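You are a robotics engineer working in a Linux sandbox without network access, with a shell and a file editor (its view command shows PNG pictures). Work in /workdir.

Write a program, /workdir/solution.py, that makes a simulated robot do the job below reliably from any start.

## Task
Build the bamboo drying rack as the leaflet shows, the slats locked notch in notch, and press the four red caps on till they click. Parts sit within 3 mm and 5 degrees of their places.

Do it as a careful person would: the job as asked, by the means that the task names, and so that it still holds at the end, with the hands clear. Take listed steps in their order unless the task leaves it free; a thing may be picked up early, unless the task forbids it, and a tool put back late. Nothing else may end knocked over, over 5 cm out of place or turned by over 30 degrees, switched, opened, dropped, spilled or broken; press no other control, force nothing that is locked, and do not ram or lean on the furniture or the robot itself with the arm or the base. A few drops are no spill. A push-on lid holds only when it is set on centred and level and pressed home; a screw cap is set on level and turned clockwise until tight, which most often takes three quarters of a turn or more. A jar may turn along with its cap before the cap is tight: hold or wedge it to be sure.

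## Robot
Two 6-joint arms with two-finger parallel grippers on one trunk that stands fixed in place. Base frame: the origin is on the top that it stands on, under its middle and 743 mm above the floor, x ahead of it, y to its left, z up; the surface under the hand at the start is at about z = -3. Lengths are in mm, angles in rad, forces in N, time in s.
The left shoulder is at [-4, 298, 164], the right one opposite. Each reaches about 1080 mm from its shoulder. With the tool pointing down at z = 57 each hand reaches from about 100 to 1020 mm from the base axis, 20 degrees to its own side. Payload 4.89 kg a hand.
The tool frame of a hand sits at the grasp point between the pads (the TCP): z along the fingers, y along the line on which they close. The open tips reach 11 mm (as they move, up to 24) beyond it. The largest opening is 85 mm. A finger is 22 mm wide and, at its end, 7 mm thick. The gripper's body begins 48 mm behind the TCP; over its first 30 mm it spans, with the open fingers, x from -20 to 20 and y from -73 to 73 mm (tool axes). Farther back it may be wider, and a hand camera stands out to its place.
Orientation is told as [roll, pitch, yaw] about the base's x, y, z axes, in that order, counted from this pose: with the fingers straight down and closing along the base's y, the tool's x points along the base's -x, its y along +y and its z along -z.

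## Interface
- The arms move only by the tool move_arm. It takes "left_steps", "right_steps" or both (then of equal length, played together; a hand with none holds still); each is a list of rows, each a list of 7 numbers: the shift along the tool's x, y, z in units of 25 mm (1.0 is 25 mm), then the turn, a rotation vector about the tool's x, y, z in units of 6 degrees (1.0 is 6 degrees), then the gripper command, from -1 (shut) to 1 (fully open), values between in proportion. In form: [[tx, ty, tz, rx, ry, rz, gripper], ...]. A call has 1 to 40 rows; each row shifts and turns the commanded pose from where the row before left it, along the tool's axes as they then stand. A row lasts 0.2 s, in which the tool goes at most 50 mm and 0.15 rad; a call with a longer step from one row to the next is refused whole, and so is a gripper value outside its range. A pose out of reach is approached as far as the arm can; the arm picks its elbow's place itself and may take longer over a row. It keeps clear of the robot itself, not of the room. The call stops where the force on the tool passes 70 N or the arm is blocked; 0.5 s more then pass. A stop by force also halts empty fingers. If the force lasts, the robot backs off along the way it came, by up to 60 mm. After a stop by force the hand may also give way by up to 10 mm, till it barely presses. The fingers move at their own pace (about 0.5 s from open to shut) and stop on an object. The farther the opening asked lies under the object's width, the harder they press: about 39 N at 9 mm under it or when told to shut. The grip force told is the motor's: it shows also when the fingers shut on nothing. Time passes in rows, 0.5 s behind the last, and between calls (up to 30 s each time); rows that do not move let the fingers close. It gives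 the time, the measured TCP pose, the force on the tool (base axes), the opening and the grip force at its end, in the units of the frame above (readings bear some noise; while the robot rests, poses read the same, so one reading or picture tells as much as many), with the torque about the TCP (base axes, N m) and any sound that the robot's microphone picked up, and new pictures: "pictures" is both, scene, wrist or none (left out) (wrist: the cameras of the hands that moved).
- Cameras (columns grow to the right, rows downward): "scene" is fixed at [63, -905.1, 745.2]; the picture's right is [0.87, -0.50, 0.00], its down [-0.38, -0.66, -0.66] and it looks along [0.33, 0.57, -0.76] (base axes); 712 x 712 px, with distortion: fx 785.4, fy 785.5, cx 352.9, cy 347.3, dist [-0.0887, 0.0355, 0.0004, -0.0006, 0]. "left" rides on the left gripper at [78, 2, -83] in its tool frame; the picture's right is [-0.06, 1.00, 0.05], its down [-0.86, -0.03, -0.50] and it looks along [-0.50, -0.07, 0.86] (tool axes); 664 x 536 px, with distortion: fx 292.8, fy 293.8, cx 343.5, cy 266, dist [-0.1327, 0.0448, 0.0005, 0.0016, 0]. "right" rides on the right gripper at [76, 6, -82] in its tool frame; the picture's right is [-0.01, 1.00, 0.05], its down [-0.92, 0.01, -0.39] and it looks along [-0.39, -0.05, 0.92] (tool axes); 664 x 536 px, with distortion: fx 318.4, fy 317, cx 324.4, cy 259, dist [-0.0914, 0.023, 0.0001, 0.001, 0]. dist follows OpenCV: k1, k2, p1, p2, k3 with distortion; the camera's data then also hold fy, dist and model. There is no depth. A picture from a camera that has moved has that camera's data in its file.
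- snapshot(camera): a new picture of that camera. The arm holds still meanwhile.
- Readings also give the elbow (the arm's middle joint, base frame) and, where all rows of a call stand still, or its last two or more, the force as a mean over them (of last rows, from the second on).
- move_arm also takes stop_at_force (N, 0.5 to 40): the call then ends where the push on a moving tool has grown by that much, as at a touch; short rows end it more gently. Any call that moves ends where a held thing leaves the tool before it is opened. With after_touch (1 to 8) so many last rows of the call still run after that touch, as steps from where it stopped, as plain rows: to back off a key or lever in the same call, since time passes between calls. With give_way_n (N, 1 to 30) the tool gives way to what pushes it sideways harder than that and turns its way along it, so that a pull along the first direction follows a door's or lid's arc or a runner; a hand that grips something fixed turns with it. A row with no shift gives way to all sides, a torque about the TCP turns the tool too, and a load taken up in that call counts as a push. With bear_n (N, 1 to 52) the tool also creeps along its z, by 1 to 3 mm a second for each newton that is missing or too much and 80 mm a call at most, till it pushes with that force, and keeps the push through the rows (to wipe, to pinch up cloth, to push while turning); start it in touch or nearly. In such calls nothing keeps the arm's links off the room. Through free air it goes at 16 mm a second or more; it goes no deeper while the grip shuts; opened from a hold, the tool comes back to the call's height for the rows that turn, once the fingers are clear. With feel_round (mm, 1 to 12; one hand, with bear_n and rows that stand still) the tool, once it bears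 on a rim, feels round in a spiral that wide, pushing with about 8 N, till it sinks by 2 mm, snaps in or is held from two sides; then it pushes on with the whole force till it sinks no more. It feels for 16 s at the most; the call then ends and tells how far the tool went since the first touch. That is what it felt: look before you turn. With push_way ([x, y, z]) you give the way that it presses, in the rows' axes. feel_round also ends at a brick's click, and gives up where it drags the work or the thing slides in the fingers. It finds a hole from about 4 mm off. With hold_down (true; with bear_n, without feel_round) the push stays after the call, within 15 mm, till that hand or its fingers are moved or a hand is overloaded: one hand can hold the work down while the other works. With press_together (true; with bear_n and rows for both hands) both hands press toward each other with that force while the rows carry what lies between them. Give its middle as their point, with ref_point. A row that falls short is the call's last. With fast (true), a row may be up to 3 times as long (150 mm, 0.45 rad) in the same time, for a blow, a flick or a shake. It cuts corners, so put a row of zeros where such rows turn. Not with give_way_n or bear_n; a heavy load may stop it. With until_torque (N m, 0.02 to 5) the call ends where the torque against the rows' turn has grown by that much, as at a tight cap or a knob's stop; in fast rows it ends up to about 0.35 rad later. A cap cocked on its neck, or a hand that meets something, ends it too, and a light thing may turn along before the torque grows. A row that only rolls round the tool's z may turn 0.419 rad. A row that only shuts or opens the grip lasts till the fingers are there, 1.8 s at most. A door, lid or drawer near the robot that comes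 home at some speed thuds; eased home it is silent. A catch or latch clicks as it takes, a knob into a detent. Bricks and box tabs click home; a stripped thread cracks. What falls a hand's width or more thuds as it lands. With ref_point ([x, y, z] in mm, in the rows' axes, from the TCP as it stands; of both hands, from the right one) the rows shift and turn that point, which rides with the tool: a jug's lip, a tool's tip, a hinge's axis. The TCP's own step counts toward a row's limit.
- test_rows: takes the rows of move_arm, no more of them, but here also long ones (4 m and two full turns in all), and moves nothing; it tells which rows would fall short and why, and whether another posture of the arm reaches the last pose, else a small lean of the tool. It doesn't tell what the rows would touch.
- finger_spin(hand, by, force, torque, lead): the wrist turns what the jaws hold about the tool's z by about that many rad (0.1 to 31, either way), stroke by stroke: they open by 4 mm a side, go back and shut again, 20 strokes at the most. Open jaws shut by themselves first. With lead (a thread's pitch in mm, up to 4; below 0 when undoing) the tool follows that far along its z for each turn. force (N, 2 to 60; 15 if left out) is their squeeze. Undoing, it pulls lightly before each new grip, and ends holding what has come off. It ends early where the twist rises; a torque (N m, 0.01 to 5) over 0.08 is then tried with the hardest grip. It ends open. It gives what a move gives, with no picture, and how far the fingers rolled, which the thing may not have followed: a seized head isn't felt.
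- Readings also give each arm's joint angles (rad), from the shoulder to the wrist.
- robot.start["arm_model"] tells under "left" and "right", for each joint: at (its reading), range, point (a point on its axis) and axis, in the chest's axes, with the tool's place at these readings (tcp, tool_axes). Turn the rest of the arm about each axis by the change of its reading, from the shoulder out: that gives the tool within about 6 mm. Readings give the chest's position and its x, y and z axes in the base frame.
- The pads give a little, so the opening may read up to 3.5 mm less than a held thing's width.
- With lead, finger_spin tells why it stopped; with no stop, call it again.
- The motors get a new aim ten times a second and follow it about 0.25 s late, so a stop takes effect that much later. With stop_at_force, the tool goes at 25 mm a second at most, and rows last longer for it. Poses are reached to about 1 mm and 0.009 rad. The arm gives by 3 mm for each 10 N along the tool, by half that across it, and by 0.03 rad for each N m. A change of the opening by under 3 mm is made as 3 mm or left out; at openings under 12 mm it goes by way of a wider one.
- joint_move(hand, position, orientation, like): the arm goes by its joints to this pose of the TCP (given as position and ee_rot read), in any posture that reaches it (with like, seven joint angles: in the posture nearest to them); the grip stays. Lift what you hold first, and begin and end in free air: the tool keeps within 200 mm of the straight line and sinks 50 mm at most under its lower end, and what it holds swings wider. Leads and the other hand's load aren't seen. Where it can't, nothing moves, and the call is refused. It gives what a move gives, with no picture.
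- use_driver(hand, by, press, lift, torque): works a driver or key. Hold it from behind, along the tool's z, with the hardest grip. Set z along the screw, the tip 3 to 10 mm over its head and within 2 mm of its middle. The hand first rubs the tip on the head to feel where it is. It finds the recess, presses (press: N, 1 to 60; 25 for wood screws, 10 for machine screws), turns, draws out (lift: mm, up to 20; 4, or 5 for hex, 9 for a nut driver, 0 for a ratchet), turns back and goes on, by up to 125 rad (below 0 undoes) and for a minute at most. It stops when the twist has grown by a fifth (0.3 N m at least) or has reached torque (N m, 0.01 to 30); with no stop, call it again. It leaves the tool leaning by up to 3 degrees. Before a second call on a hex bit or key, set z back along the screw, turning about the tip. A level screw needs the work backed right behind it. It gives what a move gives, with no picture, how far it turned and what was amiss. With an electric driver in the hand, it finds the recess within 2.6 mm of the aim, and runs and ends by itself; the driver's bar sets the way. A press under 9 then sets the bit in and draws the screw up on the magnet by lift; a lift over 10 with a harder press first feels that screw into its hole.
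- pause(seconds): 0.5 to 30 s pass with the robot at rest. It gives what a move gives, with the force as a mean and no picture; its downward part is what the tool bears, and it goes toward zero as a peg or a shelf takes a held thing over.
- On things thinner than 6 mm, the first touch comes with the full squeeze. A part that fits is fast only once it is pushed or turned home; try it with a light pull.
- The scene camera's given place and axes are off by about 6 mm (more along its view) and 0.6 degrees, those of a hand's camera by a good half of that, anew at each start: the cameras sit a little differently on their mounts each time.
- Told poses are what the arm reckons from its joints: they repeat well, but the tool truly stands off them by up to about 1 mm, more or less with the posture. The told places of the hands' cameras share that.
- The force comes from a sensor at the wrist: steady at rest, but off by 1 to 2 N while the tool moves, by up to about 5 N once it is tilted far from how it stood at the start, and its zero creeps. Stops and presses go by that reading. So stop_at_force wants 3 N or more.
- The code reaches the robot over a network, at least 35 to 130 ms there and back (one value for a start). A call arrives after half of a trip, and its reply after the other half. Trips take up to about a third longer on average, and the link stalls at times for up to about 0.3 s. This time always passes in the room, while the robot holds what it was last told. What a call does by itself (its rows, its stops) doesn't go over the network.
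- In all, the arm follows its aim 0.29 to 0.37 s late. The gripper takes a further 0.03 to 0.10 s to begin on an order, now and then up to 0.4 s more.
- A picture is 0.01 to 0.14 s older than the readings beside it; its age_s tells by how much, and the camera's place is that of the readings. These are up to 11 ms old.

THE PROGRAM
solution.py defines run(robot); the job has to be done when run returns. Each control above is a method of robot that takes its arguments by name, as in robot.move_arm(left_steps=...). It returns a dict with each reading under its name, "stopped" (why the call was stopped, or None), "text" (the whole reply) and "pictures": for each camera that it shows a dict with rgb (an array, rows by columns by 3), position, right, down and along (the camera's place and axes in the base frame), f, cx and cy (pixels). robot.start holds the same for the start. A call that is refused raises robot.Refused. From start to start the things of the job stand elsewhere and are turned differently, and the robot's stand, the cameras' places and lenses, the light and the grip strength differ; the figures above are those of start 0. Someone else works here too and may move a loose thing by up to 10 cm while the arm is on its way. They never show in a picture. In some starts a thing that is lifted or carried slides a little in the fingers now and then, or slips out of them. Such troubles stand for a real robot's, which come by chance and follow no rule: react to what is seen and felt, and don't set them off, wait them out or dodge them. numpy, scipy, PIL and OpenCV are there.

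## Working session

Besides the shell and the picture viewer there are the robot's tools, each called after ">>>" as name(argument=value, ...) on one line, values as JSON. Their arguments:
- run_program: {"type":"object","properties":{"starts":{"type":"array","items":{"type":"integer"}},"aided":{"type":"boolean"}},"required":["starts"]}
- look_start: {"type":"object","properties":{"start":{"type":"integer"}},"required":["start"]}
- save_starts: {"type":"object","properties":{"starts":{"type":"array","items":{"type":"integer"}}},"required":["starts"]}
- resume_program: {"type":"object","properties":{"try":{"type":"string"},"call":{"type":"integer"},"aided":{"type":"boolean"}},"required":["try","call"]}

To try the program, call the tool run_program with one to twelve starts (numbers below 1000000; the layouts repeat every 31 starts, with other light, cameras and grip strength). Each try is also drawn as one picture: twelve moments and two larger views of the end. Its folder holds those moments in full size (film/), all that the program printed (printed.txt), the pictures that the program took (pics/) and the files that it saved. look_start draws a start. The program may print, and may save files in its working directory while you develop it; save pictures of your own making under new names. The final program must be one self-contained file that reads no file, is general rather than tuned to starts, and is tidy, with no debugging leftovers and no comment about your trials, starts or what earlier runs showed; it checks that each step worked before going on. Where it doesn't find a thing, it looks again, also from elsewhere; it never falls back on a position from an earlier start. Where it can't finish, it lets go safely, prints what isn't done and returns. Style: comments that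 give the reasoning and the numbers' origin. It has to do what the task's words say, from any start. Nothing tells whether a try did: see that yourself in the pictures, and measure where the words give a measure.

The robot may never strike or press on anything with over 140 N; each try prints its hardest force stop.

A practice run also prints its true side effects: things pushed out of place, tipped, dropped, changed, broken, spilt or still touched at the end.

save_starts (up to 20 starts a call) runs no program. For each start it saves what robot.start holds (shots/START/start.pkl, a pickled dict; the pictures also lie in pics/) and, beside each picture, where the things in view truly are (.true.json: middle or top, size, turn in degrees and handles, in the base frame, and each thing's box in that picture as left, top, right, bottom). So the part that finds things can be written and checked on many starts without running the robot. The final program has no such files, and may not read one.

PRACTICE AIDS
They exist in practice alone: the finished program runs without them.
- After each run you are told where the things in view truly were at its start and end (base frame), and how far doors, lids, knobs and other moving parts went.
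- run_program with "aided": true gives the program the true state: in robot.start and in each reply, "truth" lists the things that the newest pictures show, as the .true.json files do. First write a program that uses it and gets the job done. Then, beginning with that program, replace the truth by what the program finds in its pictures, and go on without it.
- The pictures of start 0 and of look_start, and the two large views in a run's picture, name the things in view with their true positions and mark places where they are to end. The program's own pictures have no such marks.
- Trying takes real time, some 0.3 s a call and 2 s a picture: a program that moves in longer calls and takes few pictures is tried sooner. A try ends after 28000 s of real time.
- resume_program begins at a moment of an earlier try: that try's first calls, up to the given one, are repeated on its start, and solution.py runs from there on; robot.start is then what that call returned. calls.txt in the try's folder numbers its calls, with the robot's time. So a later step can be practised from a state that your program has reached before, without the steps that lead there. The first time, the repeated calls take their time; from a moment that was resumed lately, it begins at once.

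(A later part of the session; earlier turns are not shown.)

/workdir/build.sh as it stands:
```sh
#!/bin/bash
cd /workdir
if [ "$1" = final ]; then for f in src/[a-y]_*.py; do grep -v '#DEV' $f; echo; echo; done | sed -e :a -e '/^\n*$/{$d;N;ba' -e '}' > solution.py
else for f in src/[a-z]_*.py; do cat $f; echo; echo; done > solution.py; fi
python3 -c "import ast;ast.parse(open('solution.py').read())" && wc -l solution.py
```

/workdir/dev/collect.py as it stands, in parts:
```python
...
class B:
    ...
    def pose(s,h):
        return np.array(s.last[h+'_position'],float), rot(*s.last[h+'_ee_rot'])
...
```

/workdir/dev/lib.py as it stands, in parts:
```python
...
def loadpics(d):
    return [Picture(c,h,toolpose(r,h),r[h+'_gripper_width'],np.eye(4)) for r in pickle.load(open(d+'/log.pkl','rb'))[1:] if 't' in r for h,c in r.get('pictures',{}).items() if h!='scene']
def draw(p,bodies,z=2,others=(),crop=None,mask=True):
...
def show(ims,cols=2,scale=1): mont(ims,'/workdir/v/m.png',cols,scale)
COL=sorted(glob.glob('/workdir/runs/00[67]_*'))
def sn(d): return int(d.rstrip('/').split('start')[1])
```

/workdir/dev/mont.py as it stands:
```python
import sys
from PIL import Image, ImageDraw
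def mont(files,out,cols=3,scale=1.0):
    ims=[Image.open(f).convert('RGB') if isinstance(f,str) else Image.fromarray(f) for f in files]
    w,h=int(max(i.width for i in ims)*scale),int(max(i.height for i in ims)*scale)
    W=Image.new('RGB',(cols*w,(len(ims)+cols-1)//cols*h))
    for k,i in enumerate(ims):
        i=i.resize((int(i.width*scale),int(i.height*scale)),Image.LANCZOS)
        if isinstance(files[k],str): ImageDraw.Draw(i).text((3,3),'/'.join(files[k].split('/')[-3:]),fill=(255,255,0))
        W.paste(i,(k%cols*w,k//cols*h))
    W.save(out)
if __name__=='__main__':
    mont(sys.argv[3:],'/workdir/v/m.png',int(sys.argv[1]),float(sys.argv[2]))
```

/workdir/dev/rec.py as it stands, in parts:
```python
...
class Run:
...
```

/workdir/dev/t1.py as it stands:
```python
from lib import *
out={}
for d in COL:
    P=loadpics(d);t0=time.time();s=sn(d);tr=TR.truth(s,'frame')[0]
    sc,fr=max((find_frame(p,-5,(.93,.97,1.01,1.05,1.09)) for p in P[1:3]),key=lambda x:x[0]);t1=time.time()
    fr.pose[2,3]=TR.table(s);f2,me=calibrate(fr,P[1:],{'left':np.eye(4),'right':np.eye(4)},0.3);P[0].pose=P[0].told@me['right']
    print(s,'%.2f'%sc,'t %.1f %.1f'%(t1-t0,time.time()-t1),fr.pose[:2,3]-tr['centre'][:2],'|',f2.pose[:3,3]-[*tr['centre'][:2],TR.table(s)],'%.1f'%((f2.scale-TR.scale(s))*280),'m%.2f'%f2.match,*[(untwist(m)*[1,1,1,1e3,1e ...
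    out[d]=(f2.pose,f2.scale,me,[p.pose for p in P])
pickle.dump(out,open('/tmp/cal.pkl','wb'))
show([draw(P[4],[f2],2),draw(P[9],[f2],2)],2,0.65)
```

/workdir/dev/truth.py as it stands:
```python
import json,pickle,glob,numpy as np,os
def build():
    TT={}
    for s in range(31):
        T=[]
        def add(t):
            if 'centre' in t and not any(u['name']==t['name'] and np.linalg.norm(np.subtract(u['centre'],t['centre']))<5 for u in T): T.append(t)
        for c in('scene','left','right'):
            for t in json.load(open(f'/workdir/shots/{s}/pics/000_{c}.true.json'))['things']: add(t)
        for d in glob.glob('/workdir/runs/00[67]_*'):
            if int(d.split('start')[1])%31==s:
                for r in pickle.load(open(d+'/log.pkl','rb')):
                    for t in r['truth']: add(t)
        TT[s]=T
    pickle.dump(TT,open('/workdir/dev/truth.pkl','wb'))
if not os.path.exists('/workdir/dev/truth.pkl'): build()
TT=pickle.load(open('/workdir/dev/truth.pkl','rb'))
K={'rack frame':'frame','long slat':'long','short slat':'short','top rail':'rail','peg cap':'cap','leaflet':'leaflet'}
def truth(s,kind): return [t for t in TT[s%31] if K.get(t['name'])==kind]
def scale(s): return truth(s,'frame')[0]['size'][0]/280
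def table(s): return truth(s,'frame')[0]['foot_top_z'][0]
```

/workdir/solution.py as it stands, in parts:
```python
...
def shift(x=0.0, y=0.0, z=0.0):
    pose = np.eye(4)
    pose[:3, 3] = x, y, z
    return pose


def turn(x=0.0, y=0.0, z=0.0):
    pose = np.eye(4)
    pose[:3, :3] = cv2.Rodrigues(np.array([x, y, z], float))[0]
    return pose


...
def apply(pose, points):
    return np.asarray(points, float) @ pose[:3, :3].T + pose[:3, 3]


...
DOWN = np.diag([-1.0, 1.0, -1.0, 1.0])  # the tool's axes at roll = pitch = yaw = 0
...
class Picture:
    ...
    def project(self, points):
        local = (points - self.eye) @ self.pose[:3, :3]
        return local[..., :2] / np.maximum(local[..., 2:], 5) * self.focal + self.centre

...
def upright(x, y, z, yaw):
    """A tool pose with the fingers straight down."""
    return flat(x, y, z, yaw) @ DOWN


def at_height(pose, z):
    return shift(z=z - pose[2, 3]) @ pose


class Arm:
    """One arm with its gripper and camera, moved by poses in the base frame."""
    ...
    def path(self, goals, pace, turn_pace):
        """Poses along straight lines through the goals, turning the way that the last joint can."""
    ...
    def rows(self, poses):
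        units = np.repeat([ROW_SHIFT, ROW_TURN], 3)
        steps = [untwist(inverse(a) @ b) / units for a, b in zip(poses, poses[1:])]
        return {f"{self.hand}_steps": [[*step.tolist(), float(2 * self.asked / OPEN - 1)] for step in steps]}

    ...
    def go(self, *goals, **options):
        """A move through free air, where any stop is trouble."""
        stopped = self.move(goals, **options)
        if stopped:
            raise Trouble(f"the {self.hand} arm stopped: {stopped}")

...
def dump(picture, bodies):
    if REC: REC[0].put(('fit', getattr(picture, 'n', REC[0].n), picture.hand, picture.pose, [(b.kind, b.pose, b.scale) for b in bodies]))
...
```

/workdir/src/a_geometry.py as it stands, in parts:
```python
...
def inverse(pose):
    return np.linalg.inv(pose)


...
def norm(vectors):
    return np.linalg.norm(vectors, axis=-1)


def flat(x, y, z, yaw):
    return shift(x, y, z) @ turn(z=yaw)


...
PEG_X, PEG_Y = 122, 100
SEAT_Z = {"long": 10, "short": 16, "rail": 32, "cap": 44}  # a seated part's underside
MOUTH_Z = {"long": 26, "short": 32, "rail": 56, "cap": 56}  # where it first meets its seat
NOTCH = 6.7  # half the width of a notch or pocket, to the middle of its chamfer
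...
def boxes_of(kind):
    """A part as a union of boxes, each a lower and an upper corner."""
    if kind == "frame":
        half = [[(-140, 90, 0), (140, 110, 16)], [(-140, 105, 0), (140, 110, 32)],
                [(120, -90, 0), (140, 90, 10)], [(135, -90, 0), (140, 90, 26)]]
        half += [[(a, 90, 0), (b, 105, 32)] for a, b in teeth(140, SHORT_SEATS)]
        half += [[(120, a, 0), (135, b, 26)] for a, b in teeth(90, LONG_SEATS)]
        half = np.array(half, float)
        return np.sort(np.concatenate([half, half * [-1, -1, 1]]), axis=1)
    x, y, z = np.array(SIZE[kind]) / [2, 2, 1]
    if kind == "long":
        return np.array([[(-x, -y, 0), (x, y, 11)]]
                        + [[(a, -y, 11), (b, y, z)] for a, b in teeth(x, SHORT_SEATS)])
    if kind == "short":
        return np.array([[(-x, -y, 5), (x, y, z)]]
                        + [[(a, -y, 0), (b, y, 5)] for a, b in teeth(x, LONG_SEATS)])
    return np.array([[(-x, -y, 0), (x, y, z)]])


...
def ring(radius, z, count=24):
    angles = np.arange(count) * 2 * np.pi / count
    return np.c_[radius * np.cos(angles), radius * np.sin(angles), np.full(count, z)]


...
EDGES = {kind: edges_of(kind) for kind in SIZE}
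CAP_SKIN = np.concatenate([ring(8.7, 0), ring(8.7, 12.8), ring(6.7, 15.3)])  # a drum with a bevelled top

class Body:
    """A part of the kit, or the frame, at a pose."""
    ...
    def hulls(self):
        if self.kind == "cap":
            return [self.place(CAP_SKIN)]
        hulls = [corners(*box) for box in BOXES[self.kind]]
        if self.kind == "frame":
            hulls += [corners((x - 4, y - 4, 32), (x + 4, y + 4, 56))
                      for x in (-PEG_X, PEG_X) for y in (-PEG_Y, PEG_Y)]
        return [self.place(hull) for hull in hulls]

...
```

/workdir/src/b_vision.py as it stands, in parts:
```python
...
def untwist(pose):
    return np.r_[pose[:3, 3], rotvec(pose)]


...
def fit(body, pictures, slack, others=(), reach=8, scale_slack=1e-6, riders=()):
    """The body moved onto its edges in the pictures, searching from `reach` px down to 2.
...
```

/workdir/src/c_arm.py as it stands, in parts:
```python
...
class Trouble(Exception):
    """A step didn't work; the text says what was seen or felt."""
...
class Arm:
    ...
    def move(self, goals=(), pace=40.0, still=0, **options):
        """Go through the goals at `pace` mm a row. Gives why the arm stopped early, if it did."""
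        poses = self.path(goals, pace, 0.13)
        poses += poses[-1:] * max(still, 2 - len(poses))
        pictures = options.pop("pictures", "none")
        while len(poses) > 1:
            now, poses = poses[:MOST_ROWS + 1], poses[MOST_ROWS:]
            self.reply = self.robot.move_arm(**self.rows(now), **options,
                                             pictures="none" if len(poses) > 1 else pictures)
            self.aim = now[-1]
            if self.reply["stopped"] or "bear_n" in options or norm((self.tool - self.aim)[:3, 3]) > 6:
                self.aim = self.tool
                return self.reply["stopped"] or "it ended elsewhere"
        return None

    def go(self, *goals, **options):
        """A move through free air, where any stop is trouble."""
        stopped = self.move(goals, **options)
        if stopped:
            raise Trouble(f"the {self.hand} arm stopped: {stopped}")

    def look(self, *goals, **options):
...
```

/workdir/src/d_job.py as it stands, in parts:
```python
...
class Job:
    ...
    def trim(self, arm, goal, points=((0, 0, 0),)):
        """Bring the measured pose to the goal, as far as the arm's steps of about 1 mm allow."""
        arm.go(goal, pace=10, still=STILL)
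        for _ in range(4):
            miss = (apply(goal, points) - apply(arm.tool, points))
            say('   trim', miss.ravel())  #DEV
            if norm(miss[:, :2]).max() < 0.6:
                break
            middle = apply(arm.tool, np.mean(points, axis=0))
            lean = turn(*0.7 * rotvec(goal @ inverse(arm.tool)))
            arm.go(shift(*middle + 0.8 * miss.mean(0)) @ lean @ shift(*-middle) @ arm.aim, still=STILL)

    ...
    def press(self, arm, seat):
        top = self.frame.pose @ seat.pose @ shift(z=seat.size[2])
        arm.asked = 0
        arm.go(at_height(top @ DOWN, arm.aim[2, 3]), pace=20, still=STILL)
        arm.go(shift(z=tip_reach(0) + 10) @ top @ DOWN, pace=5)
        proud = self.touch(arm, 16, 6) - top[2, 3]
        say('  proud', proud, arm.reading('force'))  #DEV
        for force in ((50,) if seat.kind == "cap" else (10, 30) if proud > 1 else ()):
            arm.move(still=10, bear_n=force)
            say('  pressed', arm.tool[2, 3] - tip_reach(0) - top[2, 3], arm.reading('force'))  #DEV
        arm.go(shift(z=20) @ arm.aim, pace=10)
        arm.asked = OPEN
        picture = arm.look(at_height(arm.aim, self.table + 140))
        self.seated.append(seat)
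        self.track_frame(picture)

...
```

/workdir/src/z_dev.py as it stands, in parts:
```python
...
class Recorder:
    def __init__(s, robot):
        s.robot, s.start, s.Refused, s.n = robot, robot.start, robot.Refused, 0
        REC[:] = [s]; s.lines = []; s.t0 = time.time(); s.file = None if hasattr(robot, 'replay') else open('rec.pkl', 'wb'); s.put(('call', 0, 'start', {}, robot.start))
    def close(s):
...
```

View /workdir/v/m.png

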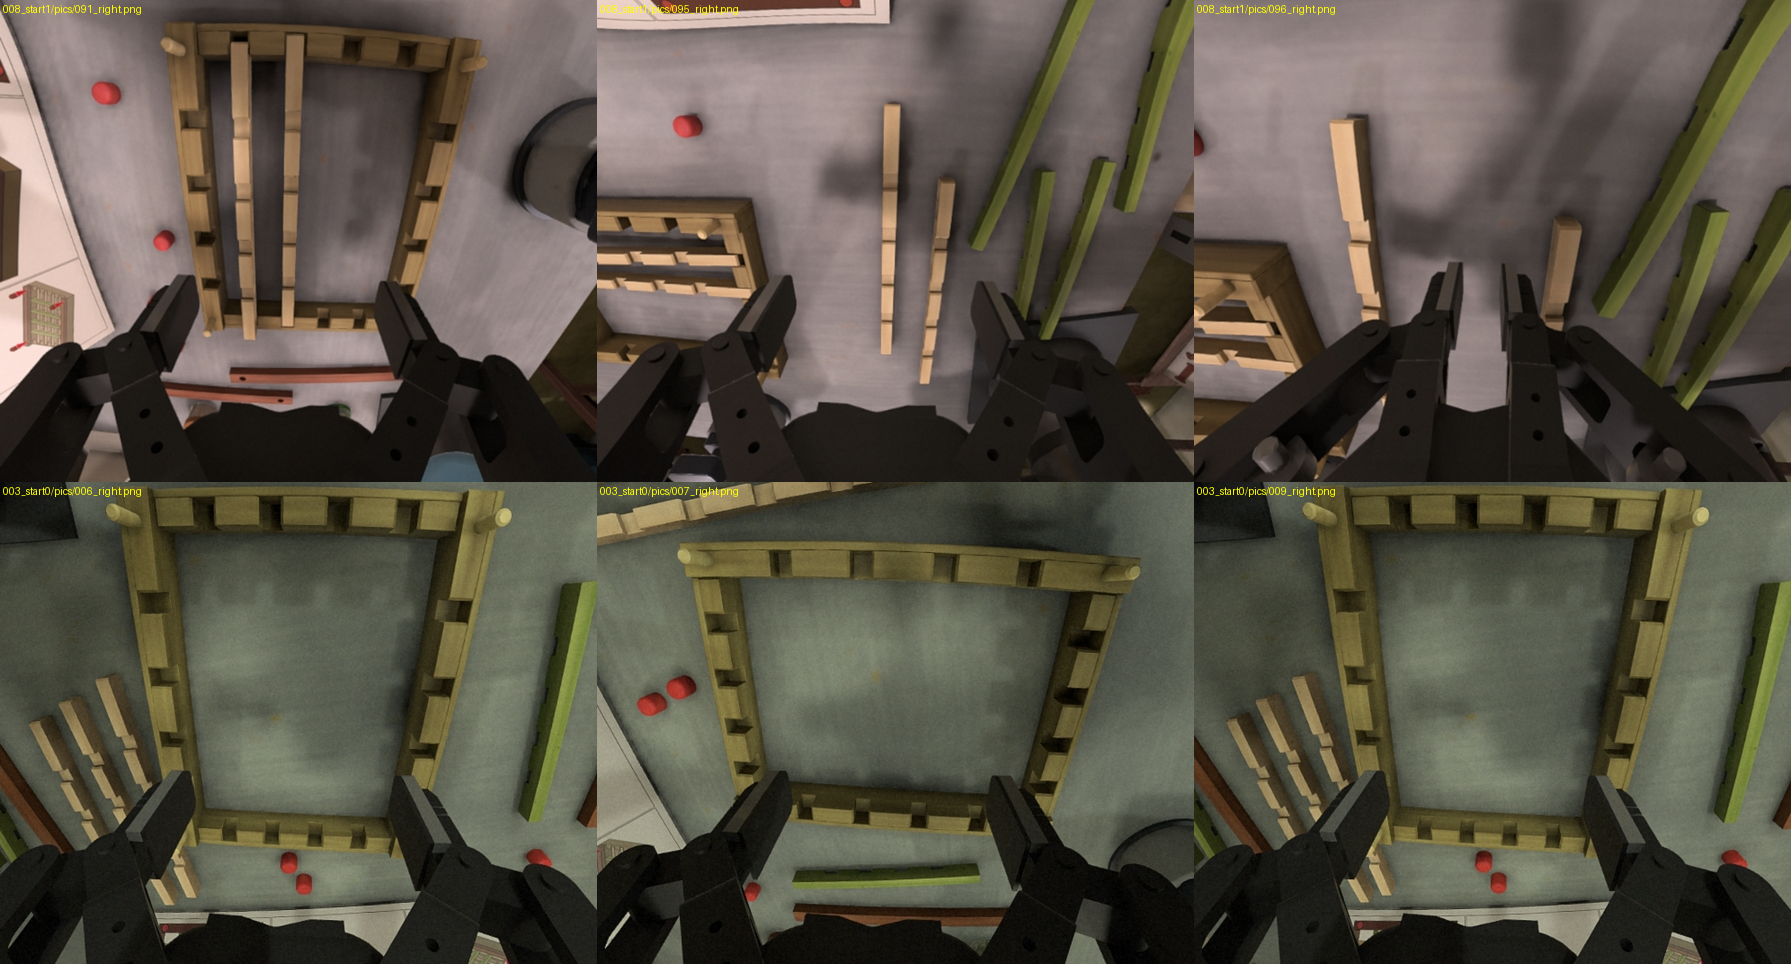

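```bash
cd /workdir && sed -i "s/hasattr(robot, 'replay')/type(robot).__name__ == 'Replay'/" src/z_dev.py && cd dev && cat > t6.py <<'E'
from lib import *
C=pickle.load(open('/tmp/cal.pkl','rb'));R={}
for d in COL[:10]:
    P=loadpics(d);s=sn(d);pose,sc,me,pp=C[d]
    for p,q in zip(P,pp):p.pose=q
    fr=Body('frame',pose,sc);V=[P[i] for i in(3,4,5,7,8,9)]
    B=[Body(k,flat(*t['centre'][:2],pose[2,3],np.radians(t['yaw'])),sc) for k in('long','short','rail','cap') for t in TR.truth(s,k)]
    for b in B:
        if norm(b.pose[:2,3]-pose[:2,3])>260:continue
        f=fit(b,V,[3,3,5,.001,.001,.03],[o for o in B+[fr] if o is not b],4,0.05);R.setdefault(b.kind,[]).append([f.pose[2,3]-pose[2,3],f.scale/sc*100])
for k,v in R.items():print(k,len(v),*np.percentile(v,[10,50,90],axis=0).T)
E
python3 t6.py
cd .. && python3 - <<'E'
s=open('src/a_geometry.py').read()
s=s.replace('{"long": 10, "short": 16, "rail": 32, "cap": 44}','{"long": 12, "short": 18, "rail": 34, "cap": 46}')
s=s.replace('{"long": 26, "short": 32,','{"long": 28, "short": 34,')
s=s.replace('(140, 110, 16)], [(-140, 105, 0), (140, 110, 32)]','(140, 110, 18)], [(-140, 105, 0), (140, 110, 34)]')
s=s.replace('(140, 90, 10)], [(135, -90, 0), (140, 90, 26)]','(140, 90, 12)], [(135, -90, 0), (140, 90, 28)]')
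s=s.replace('(b, 105, 32)','(b, 105, 34)').replace('(135, b, 26)','(135, b, 28)').replace('y - 4, 32)','y - 4, 34)')
open('src/a_geometry.py','w').write(s)
E
cd dev; python3 t1.py | cut -c1-70|head -5; python3 t6.py; python3 t2.py | grep -v "'-'))" | cut -c1-75
```

```text
long 18 [-3.62 -2.45 -1.84] [ 99.8  100.12 100.37]
rail 9 [-3.39 -2.8  -2.22] [ 98.66 100.36 100.51]
cap 38 [-0.63 -0.11  0.28] [ 99.36 100.12 101.03]
short 4 [-3.11 -2.18 -1.08] [ 99.6   99.98 100.27]
13 1.30 t 1.8 1.5 [-2.7 -3.2] | [-0.26  0.35 -0.09] -1.1 m0.89 [-2.9  
15 1.26 t 1.8 1.5 [0.99 2.19] | [0.4  0.21 0.01] -0.7 m0.90 [ 0.8  0.7
24 1.42 t 1.8 1.2 [ 8.35 -0.57] | [ 1.19  0.46 -0.14] 0.0 m0.88 [ 1.1 
62 1.28 t 1.4 1.0 [-7.26  5.69] | [ 0.09 -0.59  0.1 ] -0.8 m0.91 [ 3.5
63 1.38 t 1.5 1.0 [-1.4  -0.21] | [ 0.27  0.24 -0.1 ] -0.3 m0.92 [ 1.8
long 18 [-1.16 -0.43  0.32] [ 99.61  99.91 100.2 ]
rail 9 [-1.61 -0.65  0.59] [ 98.66  99.88 100.41]
cap 38 [1.06 1.61 1.97] [ 99.41 100.09 100.88]
short 4 [-0.86 -0.35  0.88] [ 99.53  99.91 100.09]
('frame', ('-', 105.0, 34.0)) 2114 [0.   0.06 0.32] sd [0.   0.07 0.18] mad
('frame', ('-', 110.0, 34.0)) 7189 [ 0.   -0.34  0.22] sd [0.   0.04 0.1 ] 
('frame', ('-', 13.3, 28.0)) 2026 [ 0.    0.2  -1.03] sd [0.   0.02 0.22] m
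('frame', ('-', 26.7, 28.0)) 2019 [ 0.   -0.32 -0.97] sd [0.   0.03 0.21] m
('frame', ('-', 53.3, 28.0)) 1987 [ 0.   -0.03 -0.9 ] sd [0.   0.06 0.26] m
('frame', ('-', 66.7, 28.0)) 1940 [ 0.   -0.34 -0.97] sd [0.   0.05 0.2 ] m
('frame', ('-', 90.0, 0.0)) 6936 [0.   0.13 0.69] sd [0.   0.04 0.13] mad 0
('frame', ('-', 90.0, 18.0)) 2012 [ 0.   -0.02 -0.11] sd [0.   0.1  0.28] m
('frame', ('-', 90.0, 34.0)) 9707 [ 0.   -0.01  0.16] sd [0.   0.03 0.08] m
('frame', (120.0, '-', 0.0)) 5621 [-0.07  0.    1.16] sd [0.04 0.   0.1 ] m
('frame', (120.0, '-', 12.0)) 2050 [ 0.03  0.   -0.15] sd [0.07 0.   0.17] 
('frame', (120.0, '-', 28.0)) 6759 [-0.11  0.    0.52] sd [0.03 0.   0.07] 
('frame', (135.0, '-', 28.0)) 1922 [0.18 0.   0.05] sd [0.08 0.   0.16] mad
('frame', (140.0, '-', 28.0)) 4951 [-0.41  0.    0.26] sd [0.06 0.   0.1 ] 
('frame', (140.0, '-', 34.0)) 2217 [-0.13  0.   -0.79] sd [0.09 0.   0.17] 
('frame', (18.3, '-', 34.0)) 2160 [-0.01  0.   -1.09] sd [0.02 0.   0.13] m
('frame', (31.7, '-', 34.0)) 2159 [-0.21  0.   -0.68] sd [0.02 0.   0.13] m
('frame', (68.3, '-', 34.0)) 2116 [-0.09  0.   -0.86] sd [0.04 0.   0.14] m
('frame', (81.7, '-', 34.0)) 2049 [-0.43  0.   -0.49] sd [0.04 0.   0.13] m
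('long', ('-', 6.0, 0.0)) 5092 [ 0.   -0.13  0.45] sd [0.   0.07 0.1 ] mad 
('long', ('-', 6.0, 11.0)) 2330 [ 0.    0.06 -0.31] sd [0.   0.02 0.03] mad
('long', ('-', 6.0, 16.0)) 13164 [ 0.    0.11 -0.04] sd [0.   0.01 0.01] ma
('long', (134.5, '-', 16.0)) 896 [ 0.19  0.   -1.22] sd [0.07 0.   0.16] ma
('rail', 'hole') 1446 [ 0.22 -0.06  0.  ] sd [0.04 0.03 0.  ] mad 0.21
('rail', ('-', 10.0, 0.0)) 3544 [ 0.   -0.27  0.17] sd [0.   0.09 0.12] mad
('rail', ('-', 10.0, 12.0)) 6613 [ 0.   -0.03 -0.16] sd [0.   0.01 0.02] ma
('rail', (140.0, '-', 12.0)) 748 [ 0.06  0.   -0.02] sd [0.07 0.   0.16] ma
('short', ('-', 6.0, 0.0)) 1442 [ 0.   -0.3  -0.01] sd [0.   0.17 0.21] mad
('short', ('-', 6.0, 16.0)) 2112 [ 0.    0.03 -0.21] sd [0.   0.02 0.03] ma
('short', ('-', 6.0, 5.0)) 315 [ 0.   -0.09  0.49] sd [0.   0.36 0.44] mad 
('short', (104.5, '-', 16.0)) 288 [ 0.07  0.   -0.07] sd [0.08 0.   0.23] m
```

```bash
cd /workdir && python3 - <<'E'
s=open('src/a_geometry.py').read()
s=s.replace('ring(8.7, 0), ring(8.7, 12.8), ring(6.7, 15.3)])  # a drum with a bevelled top','ring(7.7, 0), ring(8.7, 1.5), ring(8.7, 13.8), ring(6.8, 16)])  # a bevelled drum')
open('src/a_geometry.py','w').write(s)
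s=open('src/c_arm.py').read()
s=s.replace('''            if self.reply["stopped"] or "bear_n" in options or norm((self.tool - self.aim)[:3, 3]) > 6:
                self.aim = self.tool
                return self.reply["stopped"] or "it ended elsewhere"
''','''            if self.reply["stopped"] or "bear_n" in options:
                self.aim = self.tool
                return self.reply["stopped"]
''')
s=s.replace('''        stopped = self.move(goals, **options)
        if stopped:
            raise Trouble(f"the {self.hand} arm stopped: {stopped}")
''','''        for _ in range(2):
            stopped = self.move(goals, **options)
            if stopped:
                raise Trouble(f"the {self.hand} arm stopped: {stopped}")
            miss = untwist(inverse(self.tool) @ self.aim)
            if norm(miss[:3]) < 3 and norm(miss[3:]) < 0.03:
                return
            # After a touch or a press the commanded pose is known only roughly; free air shows it.
            goals, self.aim = [self.aim], self.tool
        raise Trouble(f"the {self.hand} arm fell short")
''')
open('src/c_arm.py','w').write(s)
s=open('src/d_job.py').read()
s=s.replace("for _ in range(4):\n            miss","for _ in range(3):\n            miss").replace(".max() < 0.6",".max() < 0.8")
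s=s.replace("(10, 30) if proud > 1 else ()","(10, 30) if proud > 1.5 else ()")
open('src/d_job.py','w').write(s)
E
./build.sh
```

```text
1013 solution.py
```

>>> run_program(starts=[1,2,4,5], aided=true)

```text
start 1: the program ran to its end; ended at 206 s after 85 calls; force stops 0; side effects: none; picture: runs/010_start1/film.png
truly, at the start (base frame, mm): rack frame middle [242.0, 23.0, 19.0], turned -97.0 degrees; long slat middle [275.0, -159.0, 0.0], turned -5.0 degrees; short slat middle [359.0, -349.0, 0.0], turned -21.0 degrees; long slat middle [292.0, -192.0, 0.0], turned -7.0 degrees; long slat middle [264.0, -236.0, 0.0], turned -7.0 degrees; short slat middle [240.0, -411.0, 0.0], turned -6.0 degrees; long slat middle [205.0, -275.0, 0.0], turned -7.0 degrees; short slat middle [391.0, -452.0, 0.0], turned 0.0 degrees; top rail middle [418.0, 289.0, -2.0], turned 171.0 degrees; top rail middle [234.0, 261.0, -2.0], turned -5.0 degrees; peg cap middle [420.0, 189.0, 0.0], turned 52.0 degrees; peg cap middle [422.0, 120.0, 0.0], turned -126.0 degrees; peg cap middle [386.0, 44.0, 0.0], turned 95.0 degrees; peg cap middle [397.0, -89.0, 0.0], turned 145.0 degrees; leaflet middle [565.0, -59.0, 125.0], turned -97.0 degrees; satay middle [430.0, 345.0, 9.0], turned -87.0 degrees
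truly, at the end (base frame, mm): rack frame middle [242.0, 23.0, 19.0], turned -97.0 degrees; long slat middle [298.0, 16.0, 12.0], turned 83.0 degrees; short slat middle [359.0, -349.0, 0.0], turned -21.0 degrees; long slat middle [260.0, 21.0, 12.0], turned 83.0 degrees; short slat middle [234.0, -367.0, 0.0], turned -2.0 degrees; long slat middle [223.0, 25.0, 12.0], turned -97.0 degrees; short slat middle [240.0, -411.0, 0.0], turned -6.0 degrees; long slat middle [205.0, -275.0, 0.0], turned -7.0 degrees; short slat middle [391.0, -452.0, 0.0], turned 0.0 degrees; top rail middle [418.0, 289.0, -2.0], turned 171.0 degrees; top rail middle [234.0, 261.0, -2.0], turned -5.0 degrees; peg cap middle [420.0, 189.0, 0.0], turned 52.0 degrees; peg cap middle [422.0, 120.0, 0.0], turned -126.0 degrees; peg cap middle [386.0, 44.0, 0.0], turned 95.0 degrees; peg cap middle [397.0, -89.0, 0.0], turned 145.0 degrees; pink food colour bottle middle [315.0, -672.0, 399.0], turned -97.0 degrees
Traceback (most recent call last):
  File "solution.py", line 973, in run
    Job(robot).build()  #DEV
    ~~~~~~~~~~~~~~~~^^
  File "solution.py", line 956, in build
    arm, part, seat = self.plan(part, seat)
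                      ~~~~~~~~~^^^^^^^^^^^^
  File "solution.py", line 866, in plan
    raise Trouble("neither arm reaches both the part and its seat")
<run_path>.Trouble: neither arm reaches both the part and its seat

start 2: the program ran to its end; ended at 246 s after 103 calls; force stops 0; side effects: none; picture: runs/010_start2/film.png
truly, at the start (base frame, mm): rack frame middle [282.0, 53.0, 23.0], turned -2.0 degrees; long slat middle [323.0, -153.0, 2.0], turned -3.0 degrees; short slat middle [304.0, -326.0, 2.0], turned -2.0 degrees; long slat middle [321.0, -190.0, 2.0], turned 0.0 degrees; short slat middle [343.0, -388.0, 2.0], turned 178.0 degrees; long slat middle [308.0, -225.0, 2.0], turned 2.0 degrees; short slat middle [355.0, -427.0, 2.0], turned -1.0 degrees; long slat middle [488.0, -301.0, 2.0], turned -11.0 degrees; short slat middle [318.0, -481.0, 2.0], turned -176.0 degrees; top rail middle [340.0, 260.0, -1.0], turned -4.0 degrees; top rail middle [279.0, 216.0, -1.0], turned 0.0 degrees; peg cap middle [463.0, 306.0, 2.0], turned 55.0 degrees; peg cap middle [428.0, -112.0, 2.0], turned -86.0 degrees; peg cap middle [469.0, 101.0, 2.0], turned 98.0 degrees; peg cap middle [341.0, -97.0, 2.0], turned -6.0 degrees; leaflet middle [594.0, 10.0, 126.0], turned -93.0 degrees
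truly, at the end (base frame, mm): rack frame middle [281.0, 53.0, 23.0], turned -2.0 degrees; long slat middle [283.0, 117.0, 14.0], turned -2.0 degrees; short slat middle [304.0, -326.0, 2.0], turned -2.0 degrees; long slat middle [281.0, 74.0, 14.0], turned -2.0 degrees; short slat middle [343.0, -388.0, 2.0], turned 178.0 degrees; long slat middle [280.0, 32.0, 14.0], turned -2.0 degrees; short slat middle [355.0, -427.0, 2.0], turned -1.0 degrees; long slat middle [278.0, -11.0, 14.0], turned -2.0 degrees; short slat middle [318.0, -481.0, 2.0], turned -176.0 degrees; top rail middle [340.0, 260.0, -1.0], turned -4.0 degrees; top rail middle [279.0, 216.0, -1.0], turned 0.0 degrees; peg cap middle [463.0, 306.0, 2.0], turned 55.0 degrees; peg cap middle [428.0, -112.0, 2.0], turned -86.0 degrees; peg cap middle [469.0, 101.0, 2.0], turned 98.0 degrees; peg cap middle [341.0, -97.0, 2.0], turned -6.0 degrees; pink food colour bottle middle [392.0, -676.0, 399.0], turned -93.0 degrees
Traceback (most recent call last):
  File "solution.py", line 973, in run
    Job(robot).build()  #DEV
    ~~~~~~~~~~~~~~~~^^
  File "solution.py", line 956, in build
    arm, part, seat = self.plan(part, seat)
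                      ~~~~~~~~~^^^^^^^^^^^^
  File "solution.py", line 866, in plan
    raise Trouble("neither arm reaches both the part and its seat")
<run_path>.Trouble: neither arm reaches both the part and its seat

start 4: the program ran to its end; ended at 134 s after 50 calls; force stops 0; side effects: none; picture: runs/010_start4/film.png
truly, at the start (base frame, mm): rack frame middle [327.0, -90.0, 19.0], turned -79.0 degrees; long slat middle [339.0, -286.0, 0.0], turned -1.0 degrees; short slat middle [420.0, -450.0, 0.0], turned 1.0 degrees; long slat middle [340.0, -337.0, 0.0], turned 9.0 degrees; short slat middle [435.0, -416.0, 0.0], turned 3.0 degrees; long slat middle [389.0, -368.0, 0.0], turned 12.0 degrees; short slat middle [369.0, -557.0, 0.0], turned 16.0 degrees; long slat middle [391.0, -508.0, 0.0], turned 12.0 degrees; short slat middle [540.0, -555.0, 0.0], turned 9.0 degrees; top rail middle [297.0, 119.0, -2.0], turned 7.0 degrees; top rail middle [334.0, 86.0, -2.0], turned 6.0 degrees; peg cap middle [445.0, 17.0, 0.0], turned 92.0 degrees; peg cap middle [408.0, -247.0, 0.0], turned 15.0 degrees; peg cap middle [470.0, -57.0, 0.0], turned 99.0 degrees; peg cap middle [493.0, -189.0, 0.0], turned 94.0 degrees; leaflet middle [620.0, -99.0, 125.0], turned -83.0 degrees
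truly, at the end (base frame, mm): rack frame middle [327.0, -90.0, 19.0], turned -79.0 degrees; long slat middle [383.0, -79.0, 12.0], turned 101.0 degrees; short slat middle [420.0, -450.0, 0.0], turned 1.0 degrees; long slat middle [340.0, -337.0, 0.0], turned 9.0 degrees; short slat middle [435.0, -416.0, 0.0], turned 3.0 degrees; long slat middle [389.0, -368.0, 0.0], turned 12.0 degrees; short slat middle [369.0, -557.0, 0.0], turned 16.0 degrees; long slat middle [391.0, -508.0, 0.0], turned 12.0 degrees; short slat middle [540.0, -555.0, 0.0], turned 9.0 degrees; top rail middle [297.0, 119.0, -2.0], turned 7.0 degrees; top rail middle [334.0, 86.0, -2.0], turned 6.0 degrees; peg cap middle [445.0, 17.0, 0.0], turned 92.0 degrees; peg cap middle [408.0, -247.0, 0.0], turned 15.0 degrees; peg cap middle [470.0, -57.0, 0.0], turned 99.0 degrees; peg cap middle [493.0, -189.0, 0.0], turned 94.0 degrees; sambal middle [271.0, 296.0, 8.0], turned -65.0 degrees
Traceback (most recent call last):
  File "solution.py", line 973, in run
    Job(robot).build()  #DEV
    ~~~~~~~~~~~~~~~~^^
  File "solution.py", line 956, in build
    arm, part, seat = self.plan(part, seat)
                      ~~~~~~~~~^^^^^^^^^^^^
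  File "solution.py", line 866, in plan
    raise Trouble("neither arm reaches both the part and its seat")
<run_path>.Trouble: neither arm reaches both the part and its seat

start 5: the program ran to its end; ended at 305 s after 122 calls; force stops 0; side effects: lat short1 is still touched; picture: runs/010_start5/film.png
truly, at the start (base frame, mm): rack frame middle [339.0, -15.0, 20.0], turned -83.0 degrees; long slat middle [371.0, -201.0, 1.0], turned 8.0 degrees; short slat middle [440.0, -379.0, 1.0], turned 7.0 degrees; long slat middle [401.0, -230.0, 1.0], turned 8.0 degrees; short slat middle [387.0, -424.0, 1.0], turned -7.0 degrees; long slat middle [388.0, -308.0, 1.0], turned 5.0 degrees; short slat middle [334.0, -475.0, 1.0], turned -177.0 degrees; long slat middle [403.0, -340.0, 1.0], turned 7.0 degrees; short slat middle [379.0, -530.0, 1.0], turned 15.0 degrees; top rail middle [314.0, 214.0, 0.0], turned 3.0 degrees; top rail middle [468.0, 165.0, 0.0], turned -3.0 degrees; peg cap middle [462.0, 85.0, 1.0], turned 134.0 degrees; peg cap middle [510.0, -62.0, 1.0], turned 28.0 degrees; peg cap middle [489.0, -14.0, 1.0], turned 115.0 degrees; peg cap middle [500.0, -128.0, 1.0], turned 11.0 degrees; leaflet middle [636.0, -76.0, 126.0], turned -80.0 degrees
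truly, at the end (base frame, mm): 
Traceback (most recent call last):
  File "solution.py", line 973, in run
    Job(robot).build()  #DEV
    ~~~~~~~~~~~~~~~~^^
  File "solution.py", line 965, in build
    self.place(arm, held, seat)
    ~~~~~~~~~~^^^^^^^^^^^^^^^^^
  File "solution.py", line 919, in place
    picture = arm.look(*self.route(arm.aim, goal, held.pose), pace=30)
  File "solution.py", line 656, in look
    self.go(*goals, still=STILL, pictures="wrist", **options)
    ~~~~~~~^^^^^^^^^^^^^^^^^^^^^^^^^^^^^^^^^^^^^^^^^^^^^^^^^^
  File "solution.py", line 653, in go
    raise Trouble(f"the {self.hand} arm fell short")
<run_path>.Trouble: the right arm fell short
```

```bash
cd /workdir/dev; python3 - <<'E'
from rec import *
for s in(1,2,4,5):
    R=Run(f'010_start{s}');print('start',s)
    for n,(nm,k,r) in R.calls.items():
        if nm=='test_rows' and 'short' in r['text']: print(n,list(k),len(list(k.values())[0]),r['text'][:420])
E
tail -22 ../runs/010_start5/say.txt | cut -c1-400; grep -h -E 'inserted|proud' ../runs/010_start*/say.txt | awk '{printf "%s %s; ",$2,$3}'; grep loose ../runs/010_start4/say.txt | cut -c1-300
```

```text
start 1
62 ['right_steps'] 6 right hand would fall short: row 5, 6 (row 5: the arm would meet the robot's body; short by 13.0 mm and 0.0 rad; no clear posture reaches the last pose from here; it does with the tool turned by [-0.262, 0.035, 0.0] rad about the base axes)
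80 ['right_steps'] 6 right hand would fall short: row 4, 5, 6 (row 4: the arm would meet the robot's body; short by 45.0 mm and 0.0 rad; no clear posture reaches the last pose from here; it does with the tool turned by [-0.209, -0.157, 0.0] rad about the base axes)
83 ['left_steps'] 11 left hand would fall short: row 7, 8, 9, 10, 11 (row 7: the arm would meet the other arm; short by 86.0 mm and 0.0 rad; no clear posture reaches the last pose from here)
84 ['left_steps'] 11 left hand would fall short: row 7, 8, 9, 10, 11 (row 7: the arm would meet the other arm; short by 14.0 mm and 0.0 rad; no clear posture reaches the last pose from here; it does with the tool turned by [-0.262, 0.035, 0.0] rad about the base axes)
start 2
98 ['right_steps'] 7 right hand would fall short: row 6, 7 (row 6: the arm would meet the robot's body; short by 65.0 mm and 0.0 rad; no clear posture reaches the last pose from here; it does with the tool turned by [-0.262, 0.017, 0.0] rad about the base axes)
101 ['left_steps'] 11 left hand would fall short: row 6, 7, 8, 9, 10, 11 (row 6: the arm would meet the other arm; short by 36.0 mm and 0.0 rad; no clear posture reaches the last pose from here; it does with the tool turned by [-0.349, 0.384, 0.0] rad about the base axes)
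102 ['left_steps'] 11 left hand would fall short: row 6, 7, 8, 9, 10, 11 (row 6: the arm would meet the other arm; short by 38.0 mm and 0.157 rad; another posture of the arm reaches the last pose)
start 4
45 ['right_steps'] 7 right hand would fall short: row 6, 7 (row 6: the arm would meet the robot's body; short by 15.0 mm and 0.0 rad; no clear posture reaches the last pose from here; it does with the tool turned by [-0.262, -0.035, 0.0] rad about the base axes)
48 ['left_steps'] 11 left hand would fall short: row 6, 7, 8, 9, 10, 11 (row 6: the arm would meet the other arm; short by 47.0 mm and 0.017 rad; another posture of the arm reaches the last pose)
49 ['left_steps'] 11 left hand would fall short: row 6, 7, 8, 9, 10, 11 (row 6: the arm would meet the other arm; short by 33.0 mm and 0.14 rad; another posture of the arm reaches the last pose)
start 5
#81   part [0.3 0.1 -0.0 0.0 -0.0 -0.3] 1.00 (0.99 0.00 0.81)
#85   held [-0.1 0.5 -0.0 -0.1 -1.4 -0.3] 0.98 [0.2 0.1 0.6 3.0 8.6 1.4] 11.20
#85   frame [0.4 0.1 -0.2 2.0 3.1 -0.5] 0.83 [0.1 0.1 0.1 1.2 1.0 0.6]
#87    trim [-0.2 0.5 0.1 -0.5 0.5 2.0]
#88   inserted -0.84 True [-1.6 -0.5 0.8] [220.0 -180.0 10.0]
#93   proud -0.02 [-0.5 0.0 1.2]
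#95   frame [-0.7 -0.9 -0.2 0.9 2.2 1.8] 0.85 [0.1 0.0 0.1 1.2 1.0 0.5]
#97 short right [439.9 -378.9] 7.37 7.68
#98   part [0.5 -0.5 -0.1 0.0 0.1 -0.8] 0.95 (0.94 0.00 1.00)
#99   part [0.2 0.4 -0.0 0.0 -0.0 0.4] 1.00 (0.96 0.00 0.95)
#102   held [0.4 -0.1 -0.1 0.0 -6.9 -1.0] 0.97 [0.4 0.1 0.7 3.0 11.6 1.7] 11.20
#102   frame [-0.3 -0.2 -0.0 0.7 2.2 0.6] 0.83 [0.1 0.1 0.1 1.2 0.9 0.5]
#104    trim [-0.4 0.7 -0.0 -0.2 -0.3 -0.2]
#105    trim [-0.3 0.3 -0.2 -0.3 0.8 0.1]
#106    trim [0.2 -0.2 0.1 0.2 0.3 0.4]
#107   inserted -0.40 True [-0.6 -1.1 0.6] [160.0 -70.0 -10.0]
#112   proud -0.18 [-0.1 0.8 0.7]
#114   frame [-0.2 0.2 -0.2 2.1 0.5 -0.9] 0.87 [0.1 0.0 0.1 1.1 0.8 0.4]
#116 short right [387.3 -424.1] -7.06 7.66
#117   part [0.4 -0.6 -0.0 0.0 0.0 -1.2] 0.97 (0.96 0.00 1.00)
#118   part [0.3 0.3 -0.0 0.0 -0.0 -0.1] 1.00 (0.96 0.00 1.00)
#122 real time 325.59 cpu 25.68
inserted -0.05; proud -0.06; inserted -0.07; proud -0.36; inserted -0.16; proud -0.26; inserted -0.13; proud 0.54; inserted -0.04; proud 0.64; inserted -0.19; proud 0.64; inserted 0.08; proud 0.44; inserted -0.16; proud 0.04; inserted -0.33; proud -0.02; inserted -0.17; proud 0.08; inserted 0.04; proud -0.02; inserted -0.84; proud -0.02; inserted -0.40; proud -0.18; #24 loose [('long', [339.0, -285.0]), ('long', [340.0, -337.0]), ('long', [391.0, -507.0]), ('long', [389.0, -367.0]), ('short', [539.0, -554.0]), ('short', [369.0, -556.0]), ('short', [435.0, -416.0]), ('short', [419.0, -449.0]), ('rail', [297.0, 119.0]), ('rail', [334.0, 87.0]), ('cap', [493.0, -1
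```

```bash
cd /workdir && cat src/[abc]_*.py > solution.py && cat >> solution.py <<'E'
import re,pickle
def run(robot):
    L,R=Arm(robot,'left'),Arm(robot,'right')
    L.go(at_height(L.aim,350),upright(300,520,350,0));R.go(upright(520,-200,300,0));out={}
    def first(a,goals,end):
        P=a.path(goals,400,1.5);n=len(P)-1;k=40-n
        P+=[shift(*(end-P[-1][:3,3])*(i+1)/k)@P[-1] for i in range(k)]
        t=robot.test_rows(**a.rows(P))['text'];m=re.search(r'\(row (\d+): ([^;]*)',t)
        return (None,'') if not m else (P[int(m[1])-1][:3,3],m[2]) if int(m[1])>n else (np.full(3,999),m[2])
    for z,pitch in((20,0),(100,0),(20,20),(100,20),(20,35),(200,0)):
      for yaw in(0,90,-90,170):
        if pitch and yaw: continue
        row=[first(R,[shift(420,y,z)@turn(z=np.radians(yaw))@turn(y=np.radians(pitch))@DOWN],np.array([40,y,z])) for y in range(-640,200,50)]
        out[z,pitch,yaw]=row
    pickle.dump(out,open('map.pkl','wb'))
E
cd dev; python3 - <<'E'
from lib import *
for s in range(31):
    for t in TR.truth(s,'leaflet'): print(s,[int(v) for v in t['centre'][:2]+t['size']],int(t['yaw']),end='; ')
C=pickle.load(open('/tmp/cal.pkl','rb'));ims=[]
for d in COL[0:12:4]:
    P=loadpics(d);s=sn(d);pose,sc,me,pp=C[d];t=TR.truth(s,'leaflet')[0]
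    T=flat(*t['centre'][:2],pose[2,3],np.radians(t['yaw']+90));w,dp,h=t['size']
    for i in(1,6):
        p=P[i];p.pose=pp[i];im=draw(p,[],1,mask=False)
        q=p.project(apply(T,[(-dp/2,-w/2,0),(-dp/2,w/2,0),(dp/2,w/2,h),(dp/2,-w/2,h)]))
        cv2.polylines(im,[q.astype(np.int32)],True,(255,0,0),1);ims.append(im)
show(ims[::2]+ims[1::2],3,0.75)
E
```

```text
0 [631, -142, 420, 193, 265] -82; 1 [565, -59, 420, 193, 265] -97; 2 [594, 10, 420, 193, 265] -93; 3 [588, -7, 420, 193, 265] -91; 4 [620, -99, 420, 193, 265] -83; 5 [636, -76, 420, 193, 265] -80; 6 [592, -16, 420, 193, 265] -89; 8 [638, -31, 420, 193, 265] -90; 9 [626, 36, 420, 193, 265] -85; 10 [623, -32, 420, 193, 265] -82; 11 [602, -66, 420, 193, 265] -91; 12 [641, -53, 420, 193, 265] -82; 13 [564, -173, 420, 193, 265] -91; 14 [564, -157, 420, 193, 265] -88; 15 [570, -95, 420, 193, 265] -101; 16 [637, -74, 420, 193, 265] -84; 17 [581, 12, 420, 193, 265] -82; 19 [599, -9, 420, 193, 265] -81; 20 [622, 70, 420, 193, 265] -81; 21 [621, 22, 420, 193, 265] -81; 24 [543, 38, 420, 193, 265] -85; 25 [612, -22, 420, 193, 265] -88; 26 [595, -64, 420, 193, 265] -95; 27 [627, 85, 420, 193, 265] -82; 28 [601, -133, 420, 193, 265] -97; 29 [631, -35, 420, 193, 265] -80; 30 [635, -34, 420, 193, 265] -96; 
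```

>>> run_program(starts=[2], aided=true)

```text
start 2: the program ran to its end; ended at 18 s after 257 calls; force stops 0; side effects: none; picture: runs/011_start2/film.png
truly, at the start (base frame, mm): rack frame middle [282.0, 53.0, 23.0], turned -2.0 degrees; long slat middle [323.0, -153.0, 2.0], turned -3.0 degrees; short slat middle [304.0, -326.0, 2.0], turned -2.0 degrees; long slat middle [321.0, -190.0, 2.0], turned 0.0 degrees; short slat middle [343.0, -388.0, 2.0], turned 178.0 degrees; long slat middle [308.0, -225.0, 2.0], turned 2.0 degrees; short slat middle [355.0, -427.0, 2.0], turned -1.0 degrees; long slat middle [488.0, -301.0, 2.0], turned -11.0 degrees; short slat middle [318.0, -481.0, 2.0], turned -176.0 degrees; top rail middle [340.0, 260.0, -1.0], turned -4.0 degrees; top rail middle [279.0, 216.0, -1.0], turned 0.0 degrees; peg cap middle [463.0, 306.0, 2.0], turned 55.0 degrees; peg cap middle [428.0, -112.0, 2.0], turned -86.0 degrees; peg cap middle [469.0, 101.0, 2.0], turned 98.0 degrees; peg cap middle [341.0, -97.0, 2.0], turned -6.0 degrees; leaflet middle [594.0, 10.0, 126.0], turned -93.0 degrees
truly, at the end (base frame, mm): rack frame middle [282.0, 53.0, 23.0], turned -2.0 degrees; long slat middle [323.0, -153.0, 2.0], turned -3.0 degrees; short slat middle [304.0, -326.0, 2.0], turned -2.0 degrees; long slat middle [321.0, -190.0, 2.0], turned 0.0 degrees; short slat middle [343.0, -388.0, 2.0], turned 178.0 degrees; long slat middle [308.0, -225.0, 2.0], turned 2.0 degrees; short slat middle [355.0, -427.0, 2.0], turned -1.0 degrees; long slat middle [488.0, -301.0, 2.0], turned -11.0 degrees; short slat middle [318.0, -481.0, 2.0], turned -176.0 degrees; top rail middle [340.0, 260.0, -1.0], turned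 -4.0 degrees; top rail middle [279.0, 216.0, -1.0], turned 0.0 degrees; peg cap middle [463.0, 306.0, 2.0], turned 55.0 degrees; peg cap middle [428.0, -112.0, 2.0], turned -86.0 degrees; peg cap middle [469.0, 101.0, 2.0], turned 98.0 degrees; peg cap middle [341.0, -97.0, 2.0], turned -6.0 degrees; leaflet middle [594.0, 10.0, 126.0], turned -93.0 degrees
```

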